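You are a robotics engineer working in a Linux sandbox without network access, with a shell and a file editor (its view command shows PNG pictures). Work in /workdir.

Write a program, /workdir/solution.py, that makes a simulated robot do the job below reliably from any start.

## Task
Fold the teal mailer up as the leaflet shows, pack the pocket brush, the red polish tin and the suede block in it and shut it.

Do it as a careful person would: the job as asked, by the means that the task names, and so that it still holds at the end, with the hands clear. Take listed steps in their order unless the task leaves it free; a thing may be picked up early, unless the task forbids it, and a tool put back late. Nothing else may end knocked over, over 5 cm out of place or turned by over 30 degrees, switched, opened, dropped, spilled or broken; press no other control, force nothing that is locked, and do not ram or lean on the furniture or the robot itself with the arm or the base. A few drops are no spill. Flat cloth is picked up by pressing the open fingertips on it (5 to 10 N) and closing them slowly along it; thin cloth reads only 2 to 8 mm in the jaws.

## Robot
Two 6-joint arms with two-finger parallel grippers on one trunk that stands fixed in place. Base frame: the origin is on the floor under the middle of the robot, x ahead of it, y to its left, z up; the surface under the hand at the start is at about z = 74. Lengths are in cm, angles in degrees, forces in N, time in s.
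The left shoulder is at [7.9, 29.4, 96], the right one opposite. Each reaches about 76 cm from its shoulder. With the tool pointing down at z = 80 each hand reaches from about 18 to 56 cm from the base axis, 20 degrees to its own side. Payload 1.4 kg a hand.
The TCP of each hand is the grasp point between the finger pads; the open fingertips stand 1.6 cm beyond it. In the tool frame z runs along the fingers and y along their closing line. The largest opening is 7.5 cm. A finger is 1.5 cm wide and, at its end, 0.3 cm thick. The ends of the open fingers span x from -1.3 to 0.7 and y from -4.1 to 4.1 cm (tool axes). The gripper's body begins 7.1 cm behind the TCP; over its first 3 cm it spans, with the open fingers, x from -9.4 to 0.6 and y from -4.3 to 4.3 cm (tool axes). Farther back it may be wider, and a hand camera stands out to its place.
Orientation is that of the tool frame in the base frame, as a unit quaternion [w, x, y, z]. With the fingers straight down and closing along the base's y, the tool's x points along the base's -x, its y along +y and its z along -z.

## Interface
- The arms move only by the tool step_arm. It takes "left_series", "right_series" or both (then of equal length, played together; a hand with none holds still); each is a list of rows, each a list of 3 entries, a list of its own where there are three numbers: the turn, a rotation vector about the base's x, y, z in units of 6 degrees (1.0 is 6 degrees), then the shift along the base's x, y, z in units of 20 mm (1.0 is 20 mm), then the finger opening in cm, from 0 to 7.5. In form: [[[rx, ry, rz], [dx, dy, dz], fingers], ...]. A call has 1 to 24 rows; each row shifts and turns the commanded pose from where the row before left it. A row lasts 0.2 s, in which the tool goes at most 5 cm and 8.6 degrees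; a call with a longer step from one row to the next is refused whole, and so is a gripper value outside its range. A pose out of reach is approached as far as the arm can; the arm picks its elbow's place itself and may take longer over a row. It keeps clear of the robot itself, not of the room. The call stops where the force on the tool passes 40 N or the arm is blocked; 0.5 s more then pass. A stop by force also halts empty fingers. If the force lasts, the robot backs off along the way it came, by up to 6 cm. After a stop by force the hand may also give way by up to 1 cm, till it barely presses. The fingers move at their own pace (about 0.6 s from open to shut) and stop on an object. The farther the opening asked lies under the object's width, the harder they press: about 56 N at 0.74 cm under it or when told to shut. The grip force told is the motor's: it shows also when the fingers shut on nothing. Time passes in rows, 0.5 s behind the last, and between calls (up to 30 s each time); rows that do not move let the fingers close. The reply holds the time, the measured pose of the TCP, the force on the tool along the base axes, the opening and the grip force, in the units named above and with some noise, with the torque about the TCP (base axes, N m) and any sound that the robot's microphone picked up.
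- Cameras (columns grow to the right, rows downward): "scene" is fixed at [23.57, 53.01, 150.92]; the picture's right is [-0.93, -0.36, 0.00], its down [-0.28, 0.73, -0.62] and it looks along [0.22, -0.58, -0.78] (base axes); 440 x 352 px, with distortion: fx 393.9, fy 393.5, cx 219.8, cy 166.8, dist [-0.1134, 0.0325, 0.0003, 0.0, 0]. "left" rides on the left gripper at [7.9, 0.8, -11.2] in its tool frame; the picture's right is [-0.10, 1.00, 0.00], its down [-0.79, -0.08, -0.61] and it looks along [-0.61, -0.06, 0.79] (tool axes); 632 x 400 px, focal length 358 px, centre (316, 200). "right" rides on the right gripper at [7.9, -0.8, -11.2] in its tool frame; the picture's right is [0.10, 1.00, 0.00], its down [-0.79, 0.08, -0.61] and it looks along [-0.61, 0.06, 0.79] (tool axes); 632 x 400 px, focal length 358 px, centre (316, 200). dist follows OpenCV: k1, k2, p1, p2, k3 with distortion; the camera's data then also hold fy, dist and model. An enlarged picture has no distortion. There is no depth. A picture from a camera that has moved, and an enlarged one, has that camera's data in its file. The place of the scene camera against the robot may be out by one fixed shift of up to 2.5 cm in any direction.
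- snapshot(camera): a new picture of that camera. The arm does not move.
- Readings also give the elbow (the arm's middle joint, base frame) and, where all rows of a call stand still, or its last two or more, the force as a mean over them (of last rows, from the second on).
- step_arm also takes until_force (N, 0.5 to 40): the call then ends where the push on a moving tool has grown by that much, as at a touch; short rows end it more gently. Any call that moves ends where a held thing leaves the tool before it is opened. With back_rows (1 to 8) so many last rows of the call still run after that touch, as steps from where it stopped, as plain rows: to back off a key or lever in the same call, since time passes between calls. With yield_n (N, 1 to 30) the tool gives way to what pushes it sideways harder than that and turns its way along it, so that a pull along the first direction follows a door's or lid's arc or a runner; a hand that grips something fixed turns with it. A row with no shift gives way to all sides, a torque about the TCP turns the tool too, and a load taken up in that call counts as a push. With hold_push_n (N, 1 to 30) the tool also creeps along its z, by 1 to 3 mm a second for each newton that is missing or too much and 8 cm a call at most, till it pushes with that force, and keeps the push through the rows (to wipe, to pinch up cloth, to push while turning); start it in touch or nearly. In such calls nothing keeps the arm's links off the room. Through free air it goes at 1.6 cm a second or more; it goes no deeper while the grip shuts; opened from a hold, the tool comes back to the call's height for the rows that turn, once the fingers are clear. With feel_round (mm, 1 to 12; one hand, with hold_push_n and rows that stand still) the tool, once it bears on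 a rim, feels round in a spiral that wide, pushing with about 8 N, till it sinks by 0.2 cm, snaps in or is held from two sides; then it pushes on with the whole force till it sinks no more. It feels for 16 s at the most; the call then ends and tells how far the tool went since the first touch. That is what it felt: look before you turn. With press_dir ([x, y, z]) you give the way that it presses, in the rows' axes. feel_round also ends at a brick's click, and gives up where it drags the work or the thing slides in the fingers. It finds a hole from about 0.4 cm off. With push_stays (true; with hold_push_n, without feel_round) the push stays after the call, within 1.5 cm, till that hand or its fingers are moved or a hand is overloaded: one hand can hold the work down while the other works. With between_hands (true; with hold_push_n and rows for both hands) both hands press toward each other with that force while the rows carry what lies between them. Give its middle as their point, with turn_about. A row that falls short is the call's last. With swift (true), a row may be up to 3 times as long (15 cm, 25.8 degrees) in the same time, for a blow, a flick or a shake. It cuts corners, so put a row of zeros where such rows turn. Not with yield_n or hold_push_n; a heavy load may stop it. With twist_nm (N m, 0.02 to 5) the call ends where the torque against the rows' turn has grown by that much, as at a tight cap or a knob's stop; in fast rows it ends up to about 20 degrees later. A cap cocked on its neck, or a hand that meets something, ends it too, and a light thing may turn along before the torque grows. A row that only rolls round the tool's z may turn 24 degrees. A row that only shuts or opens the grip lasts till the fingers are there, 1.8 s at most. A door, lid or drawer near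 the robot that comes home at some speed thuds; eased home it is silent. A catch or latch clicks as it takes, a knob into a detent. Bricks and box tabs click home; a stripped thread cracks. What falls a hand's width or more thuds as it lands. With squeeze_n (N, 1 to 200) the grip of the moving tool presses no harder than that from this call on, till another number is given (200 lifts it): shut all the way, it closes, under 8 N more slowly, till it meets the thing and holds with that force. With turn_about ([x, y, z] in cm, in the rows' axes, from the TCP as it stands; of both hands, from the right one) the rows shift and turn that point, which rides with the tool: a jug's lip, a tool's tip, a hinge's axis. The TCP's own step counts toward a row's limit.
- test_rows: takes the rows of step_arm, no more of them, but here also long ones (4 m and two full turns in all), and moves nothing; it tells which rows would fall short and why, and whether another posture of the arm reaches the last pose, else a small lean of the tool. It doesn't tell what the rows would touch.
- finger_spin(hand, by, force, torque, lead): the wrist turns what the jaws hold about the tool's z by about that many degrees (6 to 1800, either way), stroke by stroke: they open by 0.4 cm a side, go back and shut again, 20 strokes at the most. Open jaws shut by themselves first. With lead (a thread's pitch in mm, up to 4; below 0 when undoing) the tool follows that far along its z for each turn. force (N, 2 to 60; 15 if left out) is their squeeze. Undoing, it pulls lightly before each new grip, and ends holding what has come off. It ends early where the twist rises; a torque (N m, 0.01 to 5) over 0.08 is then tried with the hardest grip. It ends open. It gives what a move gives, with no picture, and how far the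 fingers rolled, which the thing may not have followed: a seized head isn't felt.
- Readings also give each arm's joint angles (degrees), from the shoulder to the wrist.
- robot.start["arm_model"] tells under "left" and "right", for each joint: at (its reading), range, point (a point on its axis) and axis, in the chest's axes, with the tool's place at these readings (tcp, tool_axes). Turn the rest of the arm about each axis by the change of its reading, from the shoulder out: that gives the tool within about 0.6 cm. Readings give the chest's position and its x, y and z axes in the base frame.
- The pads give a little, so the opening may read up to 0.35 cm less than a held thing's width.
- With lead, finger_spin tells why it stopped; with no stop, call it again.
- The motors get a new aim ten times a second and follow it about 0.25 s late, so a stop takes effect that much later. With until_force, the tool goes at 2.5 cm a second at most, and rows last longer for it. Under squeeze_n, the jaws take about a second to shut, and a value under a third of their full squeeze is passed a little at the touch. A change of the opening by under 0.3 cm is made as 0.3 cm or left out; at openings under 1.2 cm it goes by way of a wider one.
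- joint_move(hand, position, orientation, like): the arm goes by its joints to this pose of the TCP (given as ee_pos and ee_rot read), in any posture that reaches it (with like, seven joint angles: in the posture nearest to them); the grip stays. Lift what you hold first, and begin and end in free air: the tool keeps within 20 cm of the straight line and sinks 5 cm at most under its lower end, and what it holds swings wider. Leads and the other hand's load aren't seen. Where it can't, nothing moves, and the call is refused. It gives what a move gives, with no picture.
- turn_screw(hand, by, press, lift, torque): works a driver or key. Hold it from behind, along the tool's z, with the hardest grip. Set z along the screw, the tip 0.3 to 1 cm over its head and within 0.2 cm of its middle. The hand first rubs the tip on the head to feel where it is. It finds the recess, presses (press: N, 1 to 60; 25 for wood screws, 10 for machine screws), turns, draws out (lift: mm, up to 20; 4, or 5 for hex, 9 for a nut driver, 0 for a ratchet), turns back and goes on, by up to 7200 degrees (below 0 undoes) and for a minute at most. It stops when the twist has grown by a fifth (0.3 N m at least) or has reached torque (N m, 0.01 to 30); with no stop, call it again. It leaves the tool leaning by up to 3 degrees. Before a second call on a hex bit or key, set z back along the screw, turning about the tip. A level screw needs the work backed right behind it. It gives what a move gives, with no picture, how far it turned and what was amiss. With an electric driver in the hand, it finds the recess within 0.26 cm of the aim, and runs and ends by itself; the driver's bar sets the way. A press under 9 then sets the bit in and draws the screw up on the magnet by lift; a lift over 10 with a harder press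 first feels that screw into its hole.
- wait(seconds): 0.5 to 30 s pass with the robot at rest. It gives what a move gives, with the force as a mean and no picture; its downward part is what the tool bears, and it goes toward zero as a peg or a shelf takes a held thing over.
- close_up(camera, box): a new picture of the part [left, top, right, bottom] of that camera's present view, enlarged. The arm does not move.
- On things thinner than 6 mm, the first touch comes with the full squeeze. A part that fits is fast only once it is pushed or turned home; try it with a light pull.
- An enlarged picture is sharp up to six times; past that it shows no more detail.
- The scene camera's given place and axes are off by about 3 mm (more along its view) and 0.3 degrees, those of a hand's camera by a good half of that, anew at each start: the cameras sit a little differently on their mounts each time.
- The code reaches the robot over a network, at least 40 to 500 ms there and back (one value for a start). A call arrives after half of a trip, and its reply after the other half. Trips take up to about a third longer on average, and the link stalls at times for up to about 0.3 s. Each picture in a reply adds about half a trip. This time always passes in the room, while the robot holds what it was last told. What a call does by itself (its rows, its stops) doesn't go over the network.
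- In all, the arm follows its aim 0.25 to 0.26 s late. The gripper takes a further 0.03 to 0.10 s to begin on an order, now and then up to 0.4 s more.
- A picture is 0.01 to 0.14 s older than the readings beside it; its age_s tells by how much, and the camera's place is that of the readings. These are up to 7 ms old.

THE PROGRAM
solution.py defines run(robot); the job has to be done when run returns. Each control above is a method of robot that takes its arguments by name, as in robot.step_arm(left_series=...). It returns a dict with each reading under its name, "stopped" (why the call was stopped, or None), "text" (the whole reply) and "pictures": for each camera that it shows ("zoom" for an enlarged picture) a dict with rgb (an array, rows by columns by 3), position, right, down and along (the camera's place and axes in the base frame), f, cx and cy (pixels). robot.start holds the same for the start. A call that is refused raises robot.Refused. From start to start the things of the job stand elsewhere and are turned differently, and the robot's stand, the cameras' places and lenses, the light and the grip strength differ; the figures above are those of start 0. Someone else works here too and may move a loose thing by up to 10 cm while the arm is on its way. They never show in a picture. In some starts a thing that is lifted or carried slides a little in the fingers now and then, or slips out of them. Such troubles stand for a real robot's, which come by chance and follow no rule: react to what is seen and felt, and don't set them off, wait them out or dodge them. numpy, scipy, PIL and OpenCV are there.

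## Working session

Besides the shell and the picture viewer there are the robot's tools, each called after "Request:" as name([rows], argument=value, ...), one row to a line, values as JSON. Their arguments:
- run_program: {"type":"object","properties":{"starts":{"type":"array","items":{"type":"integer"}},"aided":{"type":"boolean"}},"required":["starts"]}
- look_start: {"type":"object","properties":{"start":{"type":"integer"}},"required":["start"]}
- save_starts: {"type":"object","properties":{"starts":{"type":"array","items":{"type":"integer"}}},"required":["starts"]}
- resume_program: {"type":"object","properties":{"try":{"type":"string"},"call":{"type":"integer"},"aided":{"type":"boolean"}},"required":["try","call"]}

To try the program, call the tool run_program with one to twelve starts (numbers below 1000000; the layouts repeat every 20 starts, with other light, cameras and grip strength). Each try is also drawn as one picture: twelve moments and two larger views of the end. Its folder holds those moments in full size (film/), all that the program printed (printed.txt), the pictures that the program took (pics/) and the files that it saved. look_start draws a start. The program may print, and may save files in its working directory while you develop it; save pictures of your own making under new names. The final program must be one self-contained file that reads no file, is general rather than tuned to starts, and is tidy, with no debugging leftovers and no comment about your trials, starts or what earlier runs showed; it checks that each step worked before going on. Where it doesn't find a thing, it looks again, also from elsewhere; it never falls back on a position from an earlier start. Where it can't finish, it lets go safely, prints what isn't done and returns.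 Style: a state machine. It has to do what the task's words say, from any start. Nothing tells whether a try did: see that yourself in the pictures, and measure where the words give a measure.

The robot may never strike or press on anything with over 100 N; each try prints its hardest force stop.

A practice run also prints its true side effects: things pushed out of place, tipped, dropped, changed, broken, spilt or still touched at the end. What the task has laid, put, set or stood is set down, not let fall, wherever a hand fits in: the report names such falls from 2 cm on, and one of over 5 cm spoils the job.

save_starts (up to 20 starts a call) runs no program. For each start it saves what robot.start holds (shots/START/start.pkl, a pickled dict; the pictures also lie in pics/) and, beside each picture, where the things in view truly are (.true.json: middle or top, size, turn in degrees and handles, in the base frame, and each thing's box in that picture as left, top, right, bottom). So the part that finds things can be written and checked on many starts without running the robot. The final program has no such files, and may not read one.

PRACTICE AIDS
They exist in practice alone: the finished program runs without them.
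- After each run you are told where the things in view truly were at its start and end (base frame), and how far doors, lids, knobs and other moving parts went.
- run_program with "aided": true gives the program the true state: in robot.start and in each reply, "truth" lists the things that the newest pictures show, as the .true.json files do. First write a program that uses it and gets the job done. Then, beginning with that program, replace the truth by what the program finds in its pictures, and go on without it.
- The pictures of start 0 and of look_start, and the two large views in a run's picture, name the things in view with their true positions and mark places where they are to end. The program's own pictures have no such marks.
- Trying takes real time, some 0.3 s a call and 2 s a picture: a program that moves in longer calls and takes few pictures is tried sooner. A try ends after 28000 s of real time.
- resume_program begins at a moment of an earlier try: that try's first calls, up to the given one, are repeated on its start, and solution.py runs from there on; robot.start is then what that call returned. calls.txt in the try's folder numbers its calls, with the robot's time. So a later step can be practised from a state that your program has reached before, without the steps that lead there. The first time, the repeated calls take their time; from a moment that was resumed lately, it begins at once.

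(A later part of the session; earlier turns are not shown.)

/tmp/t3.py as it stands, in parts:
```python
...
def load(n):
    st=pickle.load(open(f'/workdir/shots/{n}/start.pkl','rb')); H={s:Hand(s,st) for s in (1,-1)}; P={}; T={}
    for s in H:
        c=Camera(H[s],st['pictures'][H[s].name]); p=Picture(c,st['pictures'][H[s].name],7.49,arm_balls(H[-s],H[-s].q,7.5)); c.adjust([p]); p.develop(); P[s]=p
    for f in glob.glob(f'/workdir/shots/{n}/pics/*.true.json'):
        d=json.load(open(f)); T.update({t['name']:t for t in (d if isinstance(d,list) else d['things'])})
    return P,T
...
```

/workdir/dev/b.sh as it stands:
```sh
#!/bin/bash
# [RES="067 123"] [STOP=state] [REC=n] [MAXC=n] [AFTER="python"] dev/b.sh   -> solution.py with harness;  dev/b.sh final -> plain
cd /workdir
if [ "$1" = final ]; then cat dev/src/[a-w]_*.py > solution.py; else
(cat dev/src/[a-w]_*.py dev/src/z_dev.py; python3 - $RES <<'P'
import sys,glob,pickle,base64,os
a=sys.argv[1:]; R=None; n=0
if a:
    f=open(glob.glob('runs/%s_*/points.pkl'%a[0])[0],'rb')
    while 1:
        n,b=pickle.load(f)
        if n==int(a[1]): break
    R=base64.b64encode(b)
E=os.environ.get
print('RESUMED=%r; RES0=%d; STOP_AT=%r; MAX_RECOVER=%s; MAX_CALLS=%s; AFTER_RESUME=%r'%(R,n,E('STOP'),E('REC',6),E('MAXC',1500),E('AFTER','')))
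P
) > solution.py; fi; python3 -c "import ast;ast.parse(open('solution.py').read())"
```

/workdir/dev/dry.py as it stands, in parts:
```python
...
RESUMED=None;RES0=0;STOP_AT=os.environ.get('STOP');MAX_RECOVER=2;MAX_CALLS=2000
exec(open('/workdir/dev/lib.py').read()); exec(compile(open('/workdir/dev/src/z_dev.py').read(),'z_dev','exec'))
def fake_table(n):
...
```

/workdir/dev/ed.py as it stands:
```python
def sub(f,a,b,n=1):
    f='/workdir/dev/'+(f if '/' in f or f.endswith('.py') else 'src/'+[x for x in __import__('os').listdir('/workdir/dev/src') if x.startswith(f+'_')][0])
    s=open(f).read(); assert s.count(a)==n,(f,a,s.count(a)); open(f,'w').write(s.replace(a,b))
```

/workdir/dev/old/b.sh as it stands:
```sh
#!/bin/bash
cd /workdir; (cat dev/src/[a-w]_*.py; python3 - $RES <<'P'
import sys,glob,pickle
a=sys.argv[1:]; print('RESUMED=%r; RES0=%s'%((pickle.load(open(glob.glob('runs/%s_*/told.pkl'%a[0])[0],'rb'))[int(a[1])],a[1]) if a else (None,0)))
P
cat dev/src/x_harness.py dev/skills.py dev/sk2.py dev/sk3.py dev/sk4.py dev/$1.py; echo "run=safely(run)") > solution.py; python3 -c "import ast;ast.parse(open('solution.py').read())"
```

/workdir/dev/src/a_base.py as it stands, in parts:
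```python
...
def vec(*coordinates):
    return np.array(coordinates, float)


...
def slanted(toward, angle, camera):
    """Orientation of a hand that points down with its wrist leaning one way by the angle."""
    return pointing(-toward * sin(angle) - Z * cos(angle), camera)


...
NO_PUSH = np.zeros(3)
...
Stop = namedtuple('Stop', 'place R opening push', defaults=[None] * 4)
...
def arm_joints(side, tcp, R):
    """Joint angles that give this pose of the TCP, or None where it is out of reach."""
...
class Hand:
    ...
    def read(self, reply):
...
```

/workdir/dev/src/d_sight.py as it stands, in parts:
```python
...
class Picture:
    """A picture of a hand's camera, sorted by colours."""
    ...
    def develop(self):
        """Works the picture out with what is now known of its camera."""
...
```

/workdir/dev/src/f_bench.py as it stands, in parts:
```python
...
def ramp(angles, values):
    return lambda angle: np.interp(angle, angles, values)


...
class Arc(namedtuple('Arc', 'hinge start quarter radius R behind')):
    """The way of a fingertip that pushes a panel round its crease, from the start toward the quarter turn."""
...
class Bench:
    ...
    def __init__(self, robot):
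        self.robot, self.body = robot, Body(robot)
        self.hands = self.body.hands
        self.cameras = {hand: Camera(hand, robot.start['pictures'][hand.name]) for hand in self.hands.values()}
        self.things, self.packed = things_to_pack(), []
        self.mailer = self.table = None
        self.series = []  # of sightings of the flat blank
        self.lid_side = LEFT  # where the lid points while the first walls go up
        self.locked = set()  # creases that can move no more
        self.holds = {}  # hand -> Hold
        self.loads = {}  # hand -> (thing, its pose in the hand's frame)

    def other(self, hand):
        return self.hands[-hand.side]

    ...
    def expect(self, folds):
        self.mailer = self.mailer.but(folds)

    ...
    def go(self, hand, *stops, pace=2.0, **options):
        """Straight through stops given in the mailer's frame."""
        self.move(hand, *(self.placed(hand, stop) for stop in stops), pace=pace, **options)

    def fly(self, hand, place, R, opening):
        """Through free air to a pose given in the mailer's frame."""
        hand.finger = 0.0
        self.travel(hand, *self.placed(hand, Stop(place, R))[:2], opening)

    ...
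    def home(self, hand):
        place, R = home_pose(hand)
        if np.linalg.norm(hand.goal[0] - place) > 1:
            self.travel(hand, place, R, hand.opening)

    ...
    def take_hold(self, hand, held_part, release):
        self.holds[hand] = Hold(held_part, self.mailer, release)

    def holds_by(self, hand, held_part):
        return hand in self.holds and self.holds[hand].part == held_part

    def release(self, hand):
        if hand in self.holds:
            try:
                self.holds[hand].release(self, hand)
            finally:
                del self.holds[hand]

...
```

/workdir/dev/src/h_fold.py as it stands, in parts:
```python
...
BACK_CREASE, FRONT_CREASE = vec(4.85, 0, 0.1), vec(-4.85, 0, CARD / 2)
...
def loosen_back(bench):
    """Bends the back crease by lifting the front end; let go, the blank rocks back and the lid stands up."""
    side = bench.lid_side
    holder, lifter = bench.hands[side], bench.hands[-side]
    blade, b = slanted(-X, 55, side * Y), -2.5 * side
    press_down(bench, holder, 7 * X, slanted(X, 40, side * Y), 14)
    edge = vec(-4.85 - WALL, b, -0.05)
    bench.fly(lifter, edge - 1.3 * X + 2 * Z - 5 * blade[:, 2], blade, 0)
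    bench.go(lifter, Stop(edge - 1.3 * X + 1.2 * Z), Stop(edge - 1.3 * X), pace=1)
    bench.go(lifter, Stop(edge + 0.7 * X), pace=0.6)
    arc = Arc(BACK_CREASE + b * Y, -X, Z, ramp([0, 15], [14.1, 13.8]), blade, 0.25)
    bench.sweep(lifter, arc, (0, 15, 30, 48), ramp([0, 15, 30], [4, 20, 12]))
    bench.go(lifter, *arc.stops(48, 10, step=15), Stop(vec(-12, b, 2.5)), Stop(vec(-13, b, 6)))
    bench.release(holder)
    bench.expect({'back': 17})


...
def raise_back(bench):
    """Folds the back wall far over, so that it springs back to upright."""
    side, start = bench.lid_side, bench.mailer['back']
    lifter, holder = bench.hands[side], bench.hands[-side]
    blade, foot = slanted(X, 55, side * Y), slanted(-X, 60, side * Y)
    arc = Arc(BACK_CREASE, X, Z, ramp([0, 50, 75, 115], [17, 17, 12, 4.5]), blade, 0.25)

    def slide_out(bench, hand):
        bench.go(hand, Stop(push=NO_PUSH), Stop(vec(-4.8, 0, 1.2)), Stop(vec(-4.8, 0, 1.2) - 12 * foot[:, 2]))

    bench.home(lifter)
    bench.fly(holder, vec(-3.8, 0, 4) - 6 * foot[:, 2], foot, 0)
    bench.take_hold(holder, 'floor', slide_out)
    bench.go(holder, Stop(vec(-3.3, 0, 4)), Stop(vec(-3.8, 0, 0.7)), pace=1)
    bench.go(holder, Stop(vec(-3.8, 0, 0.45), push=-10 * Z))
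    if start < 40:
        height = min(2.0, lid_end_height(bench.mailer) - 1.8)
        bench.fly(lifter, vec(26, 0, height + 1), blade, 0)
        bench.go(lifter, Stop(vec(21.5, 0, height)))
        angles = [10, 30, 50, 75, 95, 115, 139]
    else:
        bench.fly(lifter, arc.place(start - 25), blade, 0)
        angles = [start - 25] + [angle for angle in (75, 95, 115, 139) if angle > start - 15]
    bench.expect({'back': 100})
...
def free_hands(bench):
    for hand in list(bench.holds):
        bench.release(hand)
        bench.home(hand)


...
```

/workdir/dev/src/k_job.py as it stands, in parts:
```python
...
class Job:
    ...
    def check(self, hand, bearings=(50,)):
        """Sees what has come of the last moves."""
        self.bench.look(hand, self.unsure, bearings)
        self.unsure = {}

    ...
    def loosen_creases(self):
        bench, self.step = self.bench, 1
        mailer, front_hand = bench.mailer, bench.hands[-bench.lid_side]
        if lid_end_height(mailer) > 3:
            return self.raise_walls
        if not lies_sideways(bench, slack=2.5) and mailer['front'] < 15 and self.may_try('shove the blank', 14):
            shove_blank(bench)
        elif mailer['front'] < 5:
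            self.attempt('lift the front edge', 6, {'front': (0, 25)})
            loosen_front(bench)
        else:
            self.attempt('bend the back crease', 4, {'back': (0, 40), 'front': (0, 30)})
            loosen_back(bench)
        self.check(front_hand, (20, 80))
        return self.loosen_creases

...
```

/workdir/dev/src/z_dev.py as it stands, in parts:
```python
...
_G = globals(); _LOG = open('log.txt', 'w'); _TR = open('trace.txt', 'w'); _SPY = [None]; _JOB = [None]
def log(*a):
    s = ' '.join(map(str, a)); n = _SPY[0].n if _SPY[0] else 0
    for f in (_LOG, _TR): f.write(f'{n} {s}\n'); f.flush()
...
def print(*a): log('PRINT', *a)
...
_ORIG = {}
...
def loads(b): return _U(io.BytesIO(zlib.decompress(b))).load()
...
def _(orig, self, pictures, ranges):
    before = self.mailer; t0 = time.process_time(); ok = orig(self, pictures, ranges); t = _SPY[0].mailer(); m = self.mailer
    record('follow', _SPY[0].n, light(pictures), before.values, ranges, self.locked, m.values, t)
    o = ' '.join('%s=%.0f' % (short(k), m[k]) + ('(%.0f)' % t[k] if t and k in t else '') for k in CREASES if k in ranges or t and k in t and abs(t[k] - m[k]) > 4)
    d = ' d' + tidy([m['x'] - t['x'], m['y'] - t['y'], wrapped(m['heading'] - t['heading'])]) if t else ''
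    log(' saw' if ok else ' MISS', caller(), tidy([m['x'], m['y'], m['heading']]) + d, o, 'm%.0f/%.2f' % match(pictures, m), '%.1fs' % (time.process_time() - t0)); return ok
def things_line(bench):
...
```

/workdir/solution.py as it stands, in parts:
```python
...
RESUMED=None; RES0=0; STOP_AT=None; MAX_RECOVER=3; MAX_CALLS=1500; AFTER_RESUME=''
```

```bash
cd /workdir; cut -c1-210 runs/067_start9/log.txt | head -70; ls runs/067_start9/pics | sed -n '1,12p' | tr '\n' ' '; du -sh runs/067_start9
```

```text
0 STATE find_mailer t=0 
46  calibrate_on_blank tin[64.9 -39.7 16.9]d[-0.2 -0.1 0 ] brush[53.5 19.6 79.2]d[0.1 0.2 -0.8] block[43.7 -28.5 134.2]d[-0.1 0.1 -7.8] [1.3 -0.1 -0.1 -3 3.9 -3.2] [-0.3 -0.2 0.7 3.5 0.4 3 ]
46 STATE clear_way t=67 
48  locate tin[64.9 -39.7 16.9]d[-0.2 -0.1 0 ] brush[53.6 19.2 80.2]d[0.2 -0.2 0.2] block[43.7 -28.5 134.2]d[-0.1 0.1 -7.8]
48  pick pocket brush left cost 1.0 lean 20 out 80 open 5.6
61  locate tin[64.9 -39.7 16.9]d[-0.2 -0.1 0 ] brush[60.2 29 147.4]d[0.7 -0.1 -1.6] block[43.7 -28.5 134.2]d[-0.1 0.1 -7.8]
63  saw clear_way:8/check [40.9 -4.6 -22.8] d[-0.2 -0.1 -0.8]  m96/1.00 0.0s
63 STATE clear_way t=103 
65  locate tin[64.9 -39.7 16.9]d[-0.2 -0.1 0 ] brush[60.2 29 147.4]d[0.7 -0.1 -1.6] block[43.8 -28.5 142.7]d[0 0.1 0.7]
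65  pick suede block right cost 0.5 lean 20 out 143 open 5.2
78  locate tin[64.9 -39.7 16.9]d[-0.2 -0.1 0 ] brush[60.2 29 147.4]d[0.7 -0.1 -1.6] block[45.5 -36.7 -0.9]d[0.2 0.1 -0.9]
81  saw clear_way:8/check [41 -4.2 -22.5] d[-0.1 0.3 -0.5]  m88/1.00 0.0s
81 STATE clear_way t=137 
81 STATE turn_blank t=137 
86  saw shove_blank:12 [41 -4.2 -22.9] d[-0.1 0.3 -0.9]  m116/0.77 0.2s
93  saw turn_blank:4/check [34.9 -0.1 -77.9] d[-0.2 0.2 -0.9]  m88/0.99 0.0s
93 STATE turn_blank t=165 
97  saw shove_blank:12 [35 -0.1 -77.4] d[-0.1 0.2 -0.4]  m196/0.95 0.0s
102  saw turn_blank:4/check [35.2 2.4 -87.5] d[-0.2 0.2 -0.5]  m84/0.99 0.0s
102 STATE turn_blank t=183 
107  saw shove_blank:12 [35.2 2.3 -87 ] d[-0.2 0.1 0 ]  m187/0.94 0.0s
112  saw turn_blank:4/check [35.3 2.7 -89.4] d[-0.2 0.1 -0.4]  m84/1.00 0.0s
112 STATE turn_blank t=203 
146  calibrate_on_blank tin[64.9 -39.7 16.9]d[-0.2 -0.1 0 ] brush[59.9 29.2 -24.1]d[0.4 0.1 6.9] block[45.1 -36.6 -1.2]d[-0.2 0.2 -1.2] [1.3 0 -0.2 -3.2 3.9 -3.2] [-0.3 -0.3 0.7 3.5 0.5 3.1]
146 STATE clear_way t=258 
146 STATE loosen_creases t=258 
156  saw loosen_creases:13/check [35.4 2.8 -89 ] d[-0.2 0.1 0 ] F=11(9) m178/1.00 0.2s
156 STATE loosen_creases t=286 
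171  saw loosen_creases:13/check [35.4 2.7 -89.1] d[-0.2 0.2 -0.1] F=12(11) B=-0(15) m146/0.83 0.9s
171 STATE loosen_creases t=319 
186  saw loosen_creases:13/check [35.5 2.8 -89 ] d[-0.1 0.3 0 ] F=14(11) B=-0(17) m148/0.85 1.0s
186 STATE loosen_creases t=351 
201  saw loosen_creases:13/check [35.5 2.8 -89 ] d[-0.1 0.3 0 ] F=11(11) B=-0(18) m144/0.83 1.2s
201 STATE loosen_creases t=382 
216  saw loosen_creases:13/check [35.5 2.8 -89.1] d[-0.1 0.3 -0.1] F=11(11) B=-0(18) m147/0.84 1.1s
216 STATE loosen_creases t=414 
216 GIVEUP could not bend the back crease
000_left.json 000_left.png 000_right.json 000_right.png 000_scene.json 000_scene.png 002_left.json 002_left.png 003_right.json 003_right.png 005_left.json 005_left.png 28M	runs/067_start9
```

```bash
cd /workdir; python3 - <<'EOF'
exec(open('/workdir/dev/ed.py').read())
sub('h','''    """Bends the back crease by lifting the front end; let go, the blank rocks back and the lid stands up."""''','''    """Bends the back crease by lifting the front end; with the floor pressed down again, the lid then stands up."""''')
sub('h','''Stop(vec(-12, b, 2.5)), Stop(vec(-13, b, 6)))
    bench.release(holder)
    bench.expect({'back': 17})
''','''Stop(vec(-12, b, 2.5)), Stop(vec(-13, b, 8)))
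    bench.release(holder)
    bench.expect({'back': 17})
    hold_floor(bench, lifter)


def hold_floor(bench, hand):
    """Holds the floor down from over the front wall, with the hand low enough for the lid to come over it."""
    foot = slanted(-X, 60, bench.lid_side * Y)

    def slide_out(bench, hand):
        bench.go(hand, Stop(push=NO_PUSH), Stop(vec(-4.8, 0, 1.2)), Stop(vec(-4.8, 0, 1.2) - 12 * foot[:, 2]))

    if not bench.holds_by(hand, 'floor'):
        bench.fly(hand, vec(-3.8, 0, 5.5) - 6 * foot[:, 2], foot, 0)
        bench.take_hold(hand, 'floor', slide_out)
        bench.go(hand, Stop(vec(-3.3, 0, 4)), Stop(vec(-3.8, 0, 0.7)), pace=1)
        bench.go(hand, Stop(vec(-3.8, 0, 0.45), push=-10 * Z))
''')
sub('h','''    blade, foot = slanted(X, 55, side * Y), slanted(-X, 60, side * Y)
    arc = Arc(BACK_CREASE, X, Z, ramp([0, 50, 75, 115], [17, 17, 12, 4.5]), blade, 0.25)

    def slide_out(bench, hand):
        bench.go(hand, Stop(push=NO_PUSH), Stop(vec(-4.8, 0, 1.2)), Stop(vec(-4.8, 0, 1.2) - 12 * foot[:, 2]))

    bench.home(lifter)
    bench.fly(holder, vec(-3.8, 0, 4) - 6 * foot[:, 2], foot, 0)
    bench.take_hold(holder, 'floor', slide_out)
    bench.go(holder, Stop(vec(-3.3, 0, 4)), Stop(vec(-3.8, 0, 0.7)), pace=1)
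    bench.go(holder, Stop(vec(-3.8, 0, 0.45), push=-10 * Z))
''','''    blade = slanted(X, 55, side * Y)
    arc = Arc(BACK_CREASE, X, Z, ramp([0, 50, 75, 115], [17, 17, 12, 4.5]), blade, 0.25)
    hold_floor(bench, holder)
''')
sub('k','''            return self.raise_walls
        if not lies_sideways''','''            return self.raise_walls
        free_hands(bench)
        if not lies_sideways''')
sub('k','''        self.check(front_hand, (20, 80))
        return self.loosen_creases''','''        self.check(bench.other(front_hand) if bench.holds else front_hand, (20, 80))
        return self.loosen_creases''')
sub('f','''        self.things, self.packed =''','''        self.things, self.packed =''')
sub('src/z_dev.py',"log(' saw' if ok","m is before or None; log(' saw' if ok")
EOF
sed -i 's/m is before or None; //' dev/src/z_dev.py; timeout 550 python3 dev/dry.py 9 | cut -c1-200; RES="067 156" REC=3 dev/b.sh
```

```text
9: calls 353 rows 3875 cpu 9 shoves 2 picks 5 roll_wall.hands=-0.5 lock_wall.hands=0.1 hold_wall.things=0.6 slip_off.things=0.8
```

Request:
resume_program(try="067_start9", call=156, aided=true)

```text
start 9: the program ran to its end; ended at 550 s after 113 calls; force stops 4, the hardest at 43 N; side effects: none; picture: runs/068_start9/film.png
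truly, at the start (base frame, cm): teal mailer middle [41.1, -4.5, 74.1], turned -112.0 degrees; pocket brush middle [53.4, 19.4, 75.0], turned -10.0 degrees; teal mailer inside top [41.5, -4.6, 74.2], turned -112.0 degrees; red polish tin middle [65.1, -39.6, 74.9], turned 12.0 degrees; suede block middle [43.8, -28.6, 74.9], turned 52.0 degrees; teal mailer front wall middle [34.3, -1.7, 74.1], turned to 0.0 degrees (shut 90.0, open 0.0); teal mailer right inner wall middle [34.9, -19.5, 74.1], turned to -0.0 degrees (shut 90.0, open 0.0); teal mailer left front ear middle [38.2, 7.5, 74.1], turned to -0.0 degrees (shut 90.0, open 0.0); teal mailer right wall top middle [36.0, -17.0, 74.1], turned to -0.0 degrees (shut 90.0, open 0.0); teal mailer right outer wall middle [37.0, -14.4, 74.1], turned to -0.0 degrees (shut 90.0, open 0.0); teal mailer right front ear middle [30.6, -10.9, 74.1], turned to -0.0 degrees (shut 90.0, open 0.0); teal mailer right back ear middle [44.1, -16.4, 74.1], turned to 0.0 degrees (shut 90.0, open 0.0); teal mailer left outer wall middle [45.2, 5.4, 74.1], turned to -0.0 degrees (shut 90.0, open 0.0); teal mailer left wall top middle [46.3, 8.0, 74.1], turned to -0.0 degrees (shut 90.0, open 0.0); teal mailer right lid wing middle [51.4, -18.6, 74.1], turned to 0.0 degrees (shut 90.0, open 0.0); teal mailer left inner wall middle [47.3, 10.6, 74.1], turned to -0.0 degrees (shut 90.0, open 0.0)
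truly, at the end (base frame, cm): teal mailer middle [43.5, -0.2, 74.1], turned -89.0 degrees; teal mailer inside top [43.9, -0.2, 74.2], turned -89.0 degrees; red polish tin middle [65.1, -39.6, 74.9], turned 12.0 degrees; suede block middle [45.3, -36.8, 74.9], turned 90.0 degrees; teal mailer left front ear middle [38.4, 7.7, 77.3], turned to 87.1 degrees (shut 90.0, open 0.0); teal mailer front wall middle [36.9, -0.3, 76.0], turned to 47.6 degrees (shut 90.0, open 0.0); teal mailer left outer wall middle [43.3, 10.5, 74.1], turned to 0.2 degrees (shut 90.0, open 0.0); teal mailer left inner wall middle [43.2, 16.1, 74.1], turned to -0.0 degrees (shut 90.0, open 0.0); teal mailer back wall middle [48.4, -0.1, 76.7], turned to 87.9 degrees (shut 90.0, open 0.0); teal mailer left back ear middle [49.7, 9.3, 76.5], turned to -43.3 degrees (shut 90.0, open 0.0); teal mailer left lid wing middle [48.5, 9.1, 84.2], turned to 0.2 degrees (shut 90.0, open 0.0); teal mailer lid middle [48.7, -0.1, 84.0], turned to 0.5 degrees (shut 90.0, open 0.0); teal mailer right front ear middle [37.2, -10.2, 75.9], turned to 0.0 degrees (shut 90.0, open 0.0); teal mailer right outer wall middle [43.7, -10.9, 74.1], turned to 0.2 degrees (shut 90.0, open 0.0); teal mailer tuck flap middle [48.8, -0.1, 91.0], turned to 1.3 degrees (shut 90.0, open 0.0); teal mailer right back ear middle [49.9, -9.5, 76.5], turned to -37.9 degrees (shut 90.0, open 0.0)
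truly, parts that move: teal mailer front wall turns from 90 (shut) to 0 (open) degrees: 0 at the start, 0 to 89.3 on the way, 47.6 at the end; teal mailer right inner wall turns from 90 (shut) to 0 (open) degrees: -0 at the start, -0 to -0 on the way, -0 at the end; teal mailer left front ear turns from 90 (shut) to 0 (open) degrees: -0 at the start, -0.1 to 167.7 on the way, 87.1 at the end; teal mailer right wall top turns from 90 (shut) to 0 (open) degrees: -0 at the start, -0 to -0 on the way, -0 at the end; teal mailer right outer wall turns from 90 (shut) to 0 (open) degrees: -0 at the start, -0 to 0.3 on the way, 0.2 at the end; teal mailer right front ear turns from 90 (shut) to 0 (open) degrees: -0 at the start, -0 to -0 on the way, 0 at the end; teal mailer right back ear turns from 90 (shut) to 0 (open) degrees: 0 at the start, -50.7 to 0.1 on the way, -37.9 at the end; teal mailer left outer wall turns from 90 (shut) to 0 (open) degrees: -0 at the start, -0 to 0.5 on the way, 0.2 at the end
```

```bash
cd /workdir; cut -c1-190 runs/068_start9/log.txt | head -70; ls runs/068_start9/pics | sed -n '1,12p' | tr '\n' ' '
```

```text
156 STATE loosen_creases t=287 
174  saw loosen_creases:14/check [35.5 2.8 -89.2] d[-0.1 0.1 -0.2] F=11(11) B=15(15) m156/0.95 0.3s
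174 STATE loosen_creases t=325 
174 STATE raise_walls t=325 
192  saw raise_walls:7/check [35.6 4.1 -84.8] d[0 0.2 -0.8] B=96(96) L=1(2) LBE=-38 RBE=-36 m180/0.97 0.7s
192 STATE raise_walls t=364 
204  saw raise_walls:15/check [44.2 -0.6 -14.2] d[0.1 0 -0.2] F=44(47) m127/0.92 0.4s
204 STATE raise_walls t=394 
204 STATE fold_ears t=394 
207 STOP stopped in row 4 (right hand): the force on the tool passed its limit at 40 N (the readings are from after the stop); the commanded pose is now the measured one
207 SETBACK stopped in row 4 (right hand): the force on the tool passed its limit at 40 N (the readings are from after the stop); the commanded pose is now the measured one ['fold_ears', 'ho
207 STATE fold_ears t=404 upset
216  saw recover:7/check [44.9 -0.8 -12.8] d[-0.1 -0.1 -0.8]  m200/0.93 0.1s
218 STOP stopped in row 4 (right hand): the force on the tool passed its limit at 40 N (the readings are from after the stop); the commanded pose is now the measured one
218 SETBACK stopped in row 4 (right hand): the force on the tool passed its limit at 40 N (the readings are from after the stop); the commanded pose is now the measured one ['fold_ears', 'ho
218 STATE fold_ears t=428 upset
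225  saw recover:7/check [45.7 -0.7 -12 ] d[0 0.1 0 ]  m136/0.93 0.1s
227 STOP stopped in row 4 (right hand): the force on the tool passed its limit at 43 N (the readings are from after the stop); the commanded pose is now the measured one
227 SETBACK stopped in row 4 (right hand): the force on the tool passed its limit at 43 N (the readings are from after the stop); the commanded pose is now the measured one ['fold_ears', 'ho
227 STATE fold_ears t=451 upset
233  saw recover:7/check [46.2 -0.9 -11.2] d[-0.1 -0.1 -0.2]  m202/0.94 0.1s
242  saw hold_front:27/look [43.5 -0.2 -0.6] d[-0.1 -0.2 -0.6]  m47/1.00 0.0s
255  saw fold_ears:8/check [43.4 -0.4 -0.6] d[-0.1 -0.3 -0.6] LBE=-43 m66/0.98 0.3s
255 STATE fold_ears t=516 
263  saw fold_ears:8/check [43.3 -0.4 -0.5] d[-0.2 -0.3 -0.5] F=82(88) LFE=87(87) m74/1.00 0.3s
263 STATE fold_ears t=534 
267  saw hold_front:13/look [43.2 -0.2 0.4] d[-0.3 0 -0.6] F=49(48) m101/0.94 0.2s
269 STOP stopped in row 4 (left hand): the force on the tool passed its limit at 40 N (the readings are from after the stop); the commanded pose is now the measured one
269 SETBACK stopped in row 4 (left hand): the force on the tool passed its limit at 40 N (the readings are from after the stop); the commanded pose is now the measured one ['fold_ears', 'hol
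188_left.json 188_left.png 206_right.json 206_right.png 208_right.json 208_right.png 226_right.json 226_right.png 228_right.json 228_right.png 240_right.json 240_right.png 
```

```bash
cd /workdir; awk '$1>=175 && $1<=208 || $1>=234' runs/068_start9/trace.txt | cut -c1-170 | grep -v 'STOP\|SETBACK'; grep -n -m1 -B2 -A12 'pinched' runs/059_start9/log.txt runs/060_start9/log.txt 2>/dev/null | cut -c1-190 | head -30
```

```text
175   raise_back:9/fly |r e[-0.1 -0.4 0.1] F[1 1 2] g0.0 | 
176   raise_back:10 |r e[0 -0.2 -0.1] F[-1 1 -0] g0.0 | 
177   raise_back:16/sweep |r e[0 -0.2 -0.1] F[-1 0 1] g0.0 | B=27 L=5
178   raise_back:16/sweep |r e[0 0 -0.1] F[-2 0 -0] g0.0 | B=41 L=10 T=2
179   raise_back:16/sweep |r e[-0.2 -0.2 0 ] F[-1 0 -0] g0.0 | B=70
180   raise_back:16/sweep |r e[0.1 -0.3 -0.3] F[-2 0 -1] g0.0 | B=91 L=6
181   raise_back:16/sweep |r e[0.2 -0.6 -0.4] F[-3 0 -1] g0.0 | B=112 L=2
182   raise_back:16/sweep |r e[0.2 -0.5 -0.4] F[-3 1 -1] g0.0 | B=138
183   raise_back:17 |r e[0.2 -0.5 -0.4] F[-3 1 -3] g0.0 | LBE=-2 RBE=-2
184   slide_out:1 |l e[-0.1 0.2 0 ] F[-1 1 -0] g0.0 | 
185   raise_back:21 |r e[0.4 -0.5 -0.6] F[-5 1 -11] g0.0 | M[35.6 2.9 0.1 -89 0 ] B=148 LBE=-10 RBE=-10
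186   raise_back:21 |r e[0.5 -0.6 -0.6] F[-8 1 -20] g0.0 | B=154 LBE=-24 RBE=-24
187   raise_back:21 |r e[0.6 -0.8 -0.8] F[-6 1 -27] g0.0 | B=164 LBE=-51 RBE=-51
188   raise_back:26 |r e[0.1 -0.2 -0.1] F[2 0 2] g0.0 | M[35.6 3.9 0.1 -84 0 ] B=96 LBE=-38 RBE=-38
189   raise_walls:7/check |r e[0.2 -0.2 0.2] F[0 0 3] g7.5 | 
191   raise_walls:7/check |r e[-0.1 0.1 0.1] F[0 0 0] g7.5 | 
192  saw raise_walls:7/check [35.6 4.1 -84.8] d[0 0.2 -0.8] B=96(96) L=1(2) LBE=-38 RBE=-36 m180/0.97 0.7s
192 STATE raise_walls t=364 
193   raise_front:12/home |r e[0 -0.1 -0.2] F[0 0 -1] g7.5 | 
194   raise_front:16/fly |l e[0 0.1 -0.3] F[0 2 1] g2.5 | 
195   raise_front:17 |l e[0 0.3 0.3] F[3 1 -2] g2.5 | 
196   raise_front:18 |l e[-0.1 0.2 0.3] F[4 1 -3] g2.5 | 
197   raise_front:19 |l e[0.1 -0.2 0.1] F[2 1 -2] g0.1 | M[35.4 3.5 0.1 -84 0 ] F=26 B=92
198   raise_front:26 |l e[0.2 0 0.5] F[0 0 -4] g0.1 | F=88
199   carry:6 |l e[0.3 0.4 0.4] F[0 -1 -2] g0.1 | M[43.7 -0.6 0.1 -15 0 ]
200   slip_off:1 |l e[0 0.2 0.2] F[-1 1 1] g3.0 | M[44.1 -0.6 0.1 -14 0 ] F=47
201   raise_walls:15/check |r e[0.2 0 0.1] F[0 0 2] g7.5 | 
203   raise_walls:15/check |r e[0 -0.1 -0.2] F[-1 0 3] g7.5 | 
204  saw raise_walls:15/check [44.2 -0.6 -14.2] d[0.1 0 -0.2] F=44(47) m127/0.92 0.4s
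204 STATE raise_walls t=394 
204 STATE fold_ears t=394 
205   hold_front:16/fly |l e[0 0 -0.3] F[0 0 1] g3.0 | 
206   hold_front:16/fly |r e[-0.2 -0.3 -0.2] F[2 1 -1] g4.0 | 
207   hold_front:18 |r e[0 0 0] F[0 0 0] g4.0 | 
207 STATE fold_ears t=404 upset
208   clear_hands:11 |l e[0 0 -0.3] F[0 0 1] g3.0 | 
234   hold_front:16/fly |r e[-0.2 -0.5 -0.3] F[-1 0 2] g4.0 | 
235   hold_front:18 |r e[-0.2 -0.2 0.2] F[3 1 -2] g4.0 | 
236   hold_front:19 |r e[0.3 0.1 0 ] F[1 1 -2] g0.1 | F=55 B=90
237   hold_front:20 |r e[0.1 0 -0.1] F[0 0 -2] g0.1 | F=89
238   hold_front:24 |r e[0.2 0.1 0.1] F[0 0 -0] g0.1 | M[46.5 -0.7 0.2 -11 1 ]
239   carry:6 |r e[0.4 0.2 0.1] F[-1 0 0] g0.1 | M[43.7 -0.1 0.1 0 0 ]
240   hold_front:26 |r e[0.2 0.1 -0.2] F[-1 0 -11] g0.1 | 
241   hold_front:27/look |l e[-0.1 -0.3 0.2] F[1 -1 -3] g7.5 | 
242  saw hold_front:27/look [43.5 -0.2 -0.6] d[-0.1 -0.2 -0.6]  m47/1.00 0.0s
243   push_ear:3/fly |l e[0 0 1] F[4 -3 -0] g0.0 | 
244   push_ear:4 |l e[-0.5 0.1 -0.2] F[4 -3 -1] g0.0 | M[43.5 -0.1 0.1 0 0 ] B=88 LBE=-87
245   push_ear:5/sweep |l e[-0.8 -0.3 -0.4] F[4 0 1] g0.0 | LBE=-43
246   push_ear:5/sweep |l e[-0.5 -0.1 -0.4] F[3 -2 -0] g0.0 | 
247   push_ear:5/sweep |l e[-0.3 -0.2 -0.2] F[4 -3 -1] g0.0 | 
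248   push_ear:7 |l e[-0.4 0 -0.5] F[3 0 1] g0.0 | 
249   push_ear:3/fly |l e[-0.3 -0.1 -0.2] F[-2 1 2] g0.0 | 
250   push_ear:4 |l e[-0.5 0 -0.4] F[-3 2 3] g0.0 | 
251   push_ear:5/sweep |l e[-0.4 -0.5 0.1] F[-4 3 5] g0.0 | 
252   push_ear:5/sweep |l e[0.2 -0.2 0.2] F[-4 3 4] g0.0 | 
253   push_ear:7 |l e[0 -0.2 0 ] F[-10 8 12] g0.0 | 
254   fold_ears:8/check |l e[-0.5 -0.2 0.1] F[-1 1 7] g7.5 | 
255  saw fold_ears:8/check [43.4 -0.4 -0.6] d[-0.1 -0.3 -0.6] LBE=-43 m66/0.98 0.3s
255 STATE fold_ears t=516 
256   push_ear:3/fly |l e[-0.3 0 -0.2] F[-2 3 8] g0.0 | 
257   push_ear:4 |l e[-0.3 0 -0.3] F[-1 2 4] g0.0 | 
258   push_ear:5/sweep |l e[-0.4 -0.3 -0.1] F[-1 2 6] g0.0 | LFE=54
259   push_ear:5/sweep |l e[-0.1 -0.2 -0.1] F[-1 1 5] g0.0 | LFE=102
260   push_ear:5/sweep |l e[-0.5 -0.1 -0.2] F[-1 2 4] g0.0 | LFE=168
261   push_ear:7 |l e[0.1 -0.1 -0.1] F[-1 3 8] g0.0 | LFE=87
262   fold_ears:8/check |l e[-0.2 0 -0.1] F[-2 0 6] g7.5 | 
263  saw fold_ears:8/check [43.3 -0.4 -0.5] d[-0.2 -0.3 -0.5] F=82(88) LFE=87(87) m74/1.00 0.3s
263 STATE fold_ears t=534 
264   slip_off:3 |r e[0.2 0 0 ] F[-1 -1 1] g3.5 | F=48
265   free_hands:3/home |r e[0 -0.2 -0.1] F[0 0 4] g3.5 | 
266   hold_front:13/look |l e[-0.1 -0.2 0.3] F[2 -2 -4] g7.5 | 
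267  saw hold_front:13/look [43.2 -0.2 0.4] d[-0.3 0 -0.6] F=49(48) m101/0.94 0.2s
268   hold_front:16/fly |l e[-0.2 0 -0.2] F[8 -3 -11] g4.0 | 
269   hold_front:18 |l e[0 0 0] F[0 0 0] g4.0 | 
runs/060_start9/log.txt-1-121 ungripped | M [0. 0. 0.1] y0 t0 BW=88 FW=91 LWT=88 L=5 RBE=-26
runs/060_start9/log.txt-2-122 released | M [0. 0. 0.1] y0 t0 LFE=89 LIW=91 LOW=90 LWT=88 RBE=-26
runs/060_start9/log.txt:3:124 wall pinched |l e[-0.1 -0.2 -0.2] F[ 1 -0 -1.] g0.6 | M [ 0. -0.5 0.1] y0 t0 BW=88 FW=91 LBE=89 LFE=89 LIW=92 LOW=90 LWT=88 L=5
runs/060_start9/log.txt-4-125 pressed |l e[-0.2 -0 -0.4] F[ 1 -0 -13.] g0.6 | M [ 0. -0.5 0.1] y0 t0 BW=88 FW=91 LBE=89 LFE=89 LIW=92 LOW=90 LWT=88 L=5
runs/060_start9/log.txt-5-127 behind |r e[-0  0.2 0.2] F[ 1 1 -1.] g0.0 | M [0. 0. 0.1] y0 t0 FW=90 LBE=89 LFE=89 LIW=92 LOW=90 LWT=89 RBE=-26
runs/060_start9/log.txt-6-128 0 k1.00 lag-0.4 |r e[-0.4 0.2 -0.4] F[ 0 -1 1.] g0.0 | M [0. 0. 0.1] y0 t0 FW=90 LBE=89 LFE=89 LIW=92 LOW=90 LWT=89 RBE=16
runs/060_start9/log.txt-7-129 50 k0.81 lag-0.4 |r e[-0.2 0.3 -0 ] F[ 1 1 -0.] g0.0 | M [0. 0. 0.1] y0 t0 LBE=89 LFE=89 LIW=92 LOW=90 LWT=89 RBE=58
runs/060_start9/log.txt-8-130 105 k0.57 lag-0.0 |r e[-0.2 0 -0.2] F[ 1 1 -1.] g0.0 | M [0. 0. 0.1] y0 t0 LBE=89 LFE=89 LIW=92 LOW=90 LWT=89 RBE=103
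runs/060_start9/log.txt-9-131 free | M [0. 0. 0.1] y0 t0 FW=90 LBE=89 LFE=89 LIW=92 LOW=90 LWT=89 RBE=51
runs/060_start9/log.txt-10-133 behind |r e[-0.5 -0.1 -0.1] F[ 3 3 -4.] g0.0 | M [0. 0. 0.1] y0 t0 LBE=89 LFE=89 LIW=92 LOW=90 LWT=89 RBE=51
runs/060_start9/log.txt-11-134 90 k1.00 lag-0.4 |r e[-0.2 0.4 -0.1] F[-0 -0 1.] g0.0 | M [0. 0. 0.1] y0 t0 FW=90 LBE=89 LFE=89 LIW=92 LOW=90 LWT=89 RBE=98
runs/060_start9/log.txt-12-135 155 k0.74 lag-0.2 |r e[0.1 0.1 0 ] F[ 1 1 -1.] g0.0 | M [0. 0. 0.1] y0 t0 BW=88 LBE=89 LFE=89 LIW=92 LOW=90 LWT=89 RBE=156
runs/060_start9/log.txt-13-136 free | M [0. 0. 0.1] y0 t0 LBE=89 LFE=89 LIW=92 LOW=90 LWT=89 RBE=80
runs/060_start9/log.txt-14-138 behind |r e[-0.3 0 -0.4] F[ 0 -0 0.] g0.0 | M [0. 0. 0.1] y0 t0 FW=90 LBE=89 LFE=89 LIW=92 LOW=90 LWT=89
runs/060_start9/log.txt-15-139 45 k1.00 lag-0.0 |r e[-0.3 0.3 -0 ] F[-1 -2 4.] g0.0 | M [0. 0. 0.1] y0 t0 FW=90 LBE=89 LFE=89 LIW=92 LOW=90 LWT=89 RBE=80 RFE=50
```

```bash
cd /workdir; awk '$1>=208 && $1<=233' runs/068_start9/trace.txt | cut -c1-120 | grep -v 'STOP\|SETBACK\|STATE\|saw'; sed -n '205,210p' runs/068_start9/calls.txt | cut -c1-250; ls runs/068_start9; grep -h STOP runs/0[3-6]*/log.txt | cut -c1-200 | sed 's/[0-9]\+/N/g' | sort | uniq -c | sort -rn | head
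```

```text
208   clear_hands:11 |l e[0 0 -0.3] F[0 0 1] g3.0 | 
209   clear_hands:12/back_off |l e[-0.1 -0.1 0 ] F[0 0 5] g3.0 | 
210   slip_off:3 |r e[-0.1 0 0 ] F[-1 -1 3] g3.5 | M[45 -0.7 0.1 -12 0 ]
211   clear_hands:15/home |l e[0.1 0 -0.4] F[0 0 -1] g3.0 | 
212   clear_hands:15/home |r e[0.1 0 0 ] F[0 0 4] g3.5 | 
213   recover:7/check |l e[-0.2 -0.1 0 ] F[0 0 3] g7.5 | 
215   recover:7/check |l e[-0.2 0 -0.3] F[-2 1 6] g7.5 | 
217   hold_front:16/fly |r e[0 -0.5 -0.2] F[-2 -1 5] g4.0 | 
218   hold_front:18 |r e[0 0 0] F[0 0 0] g4.0 | 
219   slip_off:3 |r e[0.1 0 0 ] F[-2 -1 3] g3.5 | M[45.7 -0.8 0.1 -12 0 ]
220   clear_hands:15/home |l e[-0.2 -0.1 0.1] F[0 0 -1] g7.5 | 
221   clear_hands:15/home |r e[-0.1 -0.2 -0.1] F[0 1 6] g3.5 | 
222   recover:7/check |r e[0.2 0.2 -0.4] F[0 -1 3] g7.5 | 
224   recover:7/check |r e[0.2 -0.2 -0.5] F[0 1 -1] g7.5 | 
226   hold_front:16/fly |r e[0.1 -0.2 -0.3] F[-5 -2 7] g4.0 | 
227   hold_front:18 |r e[0 0 0] F[0 0 0] g4.0 | 
228   slip_off:3 |r e[0.1 0.1 0.1] F[-1 -1 3] g3.5 | M[46.3 -0.8 0.1 -11 0 ]
229   clear_hands:15/home |r e[0.1 0 -0.1] F[0 0 5] g3.5 | 
230   recover:7/check |l e[-0.3 -0.3 0.1] F[1 0 -1] g7.5 | 
232   recover:7/check |l e[-0.1 -0.2 -0.3] F[-2 1 9] g7.5 | 
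205 399.2 s step_arm
206 402.2 s step_arm
207 404.1 s step_arm
208 405.1 s step_arm
209 407.1 s step_arm
210 410.7 s step_arm
calls.txt
film
film.png
log.txt
pics
points.pkl
printed.txt
seen.pkl
solution.py
trace.txt
      3 N STOP stopped in row N (right hand): the force on the tool passed its limit at N N (the readings are from after the stop); the commanded pose is now the measured one
      1 N STOP stopped in row N (left hand): the force on the tool passed its limit at N N (the readings are from after the stop); the commanded pose is now the measured one
```

```bash
cd /workdir; cat > dev/load.py <<'EOF'
import os,sys
os.makedirs('/tmp/dry',exist_ok=True); os.chdir('/tmp/dry'); RESUMED=None; RES0=0
exec(open('/workdir/dev/lib.py').read()); exec(compile(open('/workdir/dev/src/z_dev.py').read(),'z_dev','exec'))
import builtins; print=builtins.print; np.set_printoptions(precision=2,suppress=True,linewidth=170)
for _k,_v in _ORIG.items(): _G[_k]=_v
def rundir(r): return glob.glob('/workdir/runs/%s*'%r)[0]
def stream(r,name):
    f=open(rundir(r)+'/'+name,'rb')
    while 1:
        try: yield pickle.load(f)
        except EOFError: return
def jobs(r):
    for n,b in stream(r,'points.pkl'): yield n,loads(b)
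def job_at(r,k): return next(loads(b) for n,b in stream(r,'points.pkl') if n==k)
def pic(r,t):
    n,cam,q,gap,arm=t; p=Picture.__new__(Picture); p.n=n; p.camera,p.q,p.gap,p.other_arm=cam,q,gap,arm
    p.rgb=cv2.imread('%s/pics/%03d_%s.png'%(rundir(r),n+OFFS.get(r,0),cam.hand.name))[...,::-1].copy(); p.develop(); return p
OFFS={}
def seen(r):
    for b in stream(r,'seen.pkl'): yield loads(b)
EOF
python3 - <<'EOF'
exec(open('/workdir/dev/load.py').read())
for n,j in jobs('068'):
    print(n,*[arm_joints(h.side,*h.told)-h.q for h in j.bench.hands.values()])
print([ (s[1],[t[0] for t in s[2]]) for s in seen('068')][:4]); print(sorted(os.listdir(rundir('068')+'/pics'))[:14])
EOF
```

```text
156 [ 0.02 -0.93  0.4   0.06 -0.44 -0.31] [-0.05 -0.26 -0.58  0.42  0.08 -0.5 ]
174 [ 0.16  2.39  1.16 -0.38  7.82 -1.71] [-0.17  0.59 -0.46  0.16 -0.54 -0.3 ]
174 [ 0.16  2.39  1.16 -0.38  7.82 -1.71] [-0.17  0.59 -0.46  0.16 -0.54 -0.3 ]
192 [-0.19 -1.2   0.71 -0.77  0.38  0.16] [-0.49 -0.47  0.32  0.21 -0.78 -0.77]
204 [ 0.69 -0.32  0.01  0.76  0.75  1.01] [-0.43  0.67 -0.63  0.46 -0.92 -0.54]
204 [ 0.69 -0.32  0.01  0.76  0.75  1.01] [-0.43  0.67 -0.63  0.46 -0.92 -0.54]
207 [-0.31 -0.02 -0.13  0.18 -0.59 -0.35] [0. 0. 0. 0. 0. 0.]
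218 [-0.5   1.55 -1.93  1.7  -1.13 -1.53] [0. 0. 0. 0. 0. 0.]
227 [-0.78 -0.65  0.29 -0.81 -0.6  -0.5 ] [0. 0. 0. 0. 0. 0.]
255 [-0.98  0.3  -1.49  0.76 -1.21 -0.75] [ 0.15  2.25  2.05  2.81  0.14 -0.3 ]
263 [-0.71 -0.19 -1.24  0.89 -1.49 -0.42] [ 0.11  2.31  1.95  2.87  0.13 -0.33]
[(174, [172, 174]), (192, [190, 192]), (204, [202, 204]), (216, [214, 216])]
['188_left.json', '188_left.png', '206_right.json', '206_right.png', '208_right.json', '208_right.png', '226_right.json', '226_right.png', '228_right.json', '228_right.png', '240_right.json', '240_right.png', '242_right.json', '242_right.png']
```

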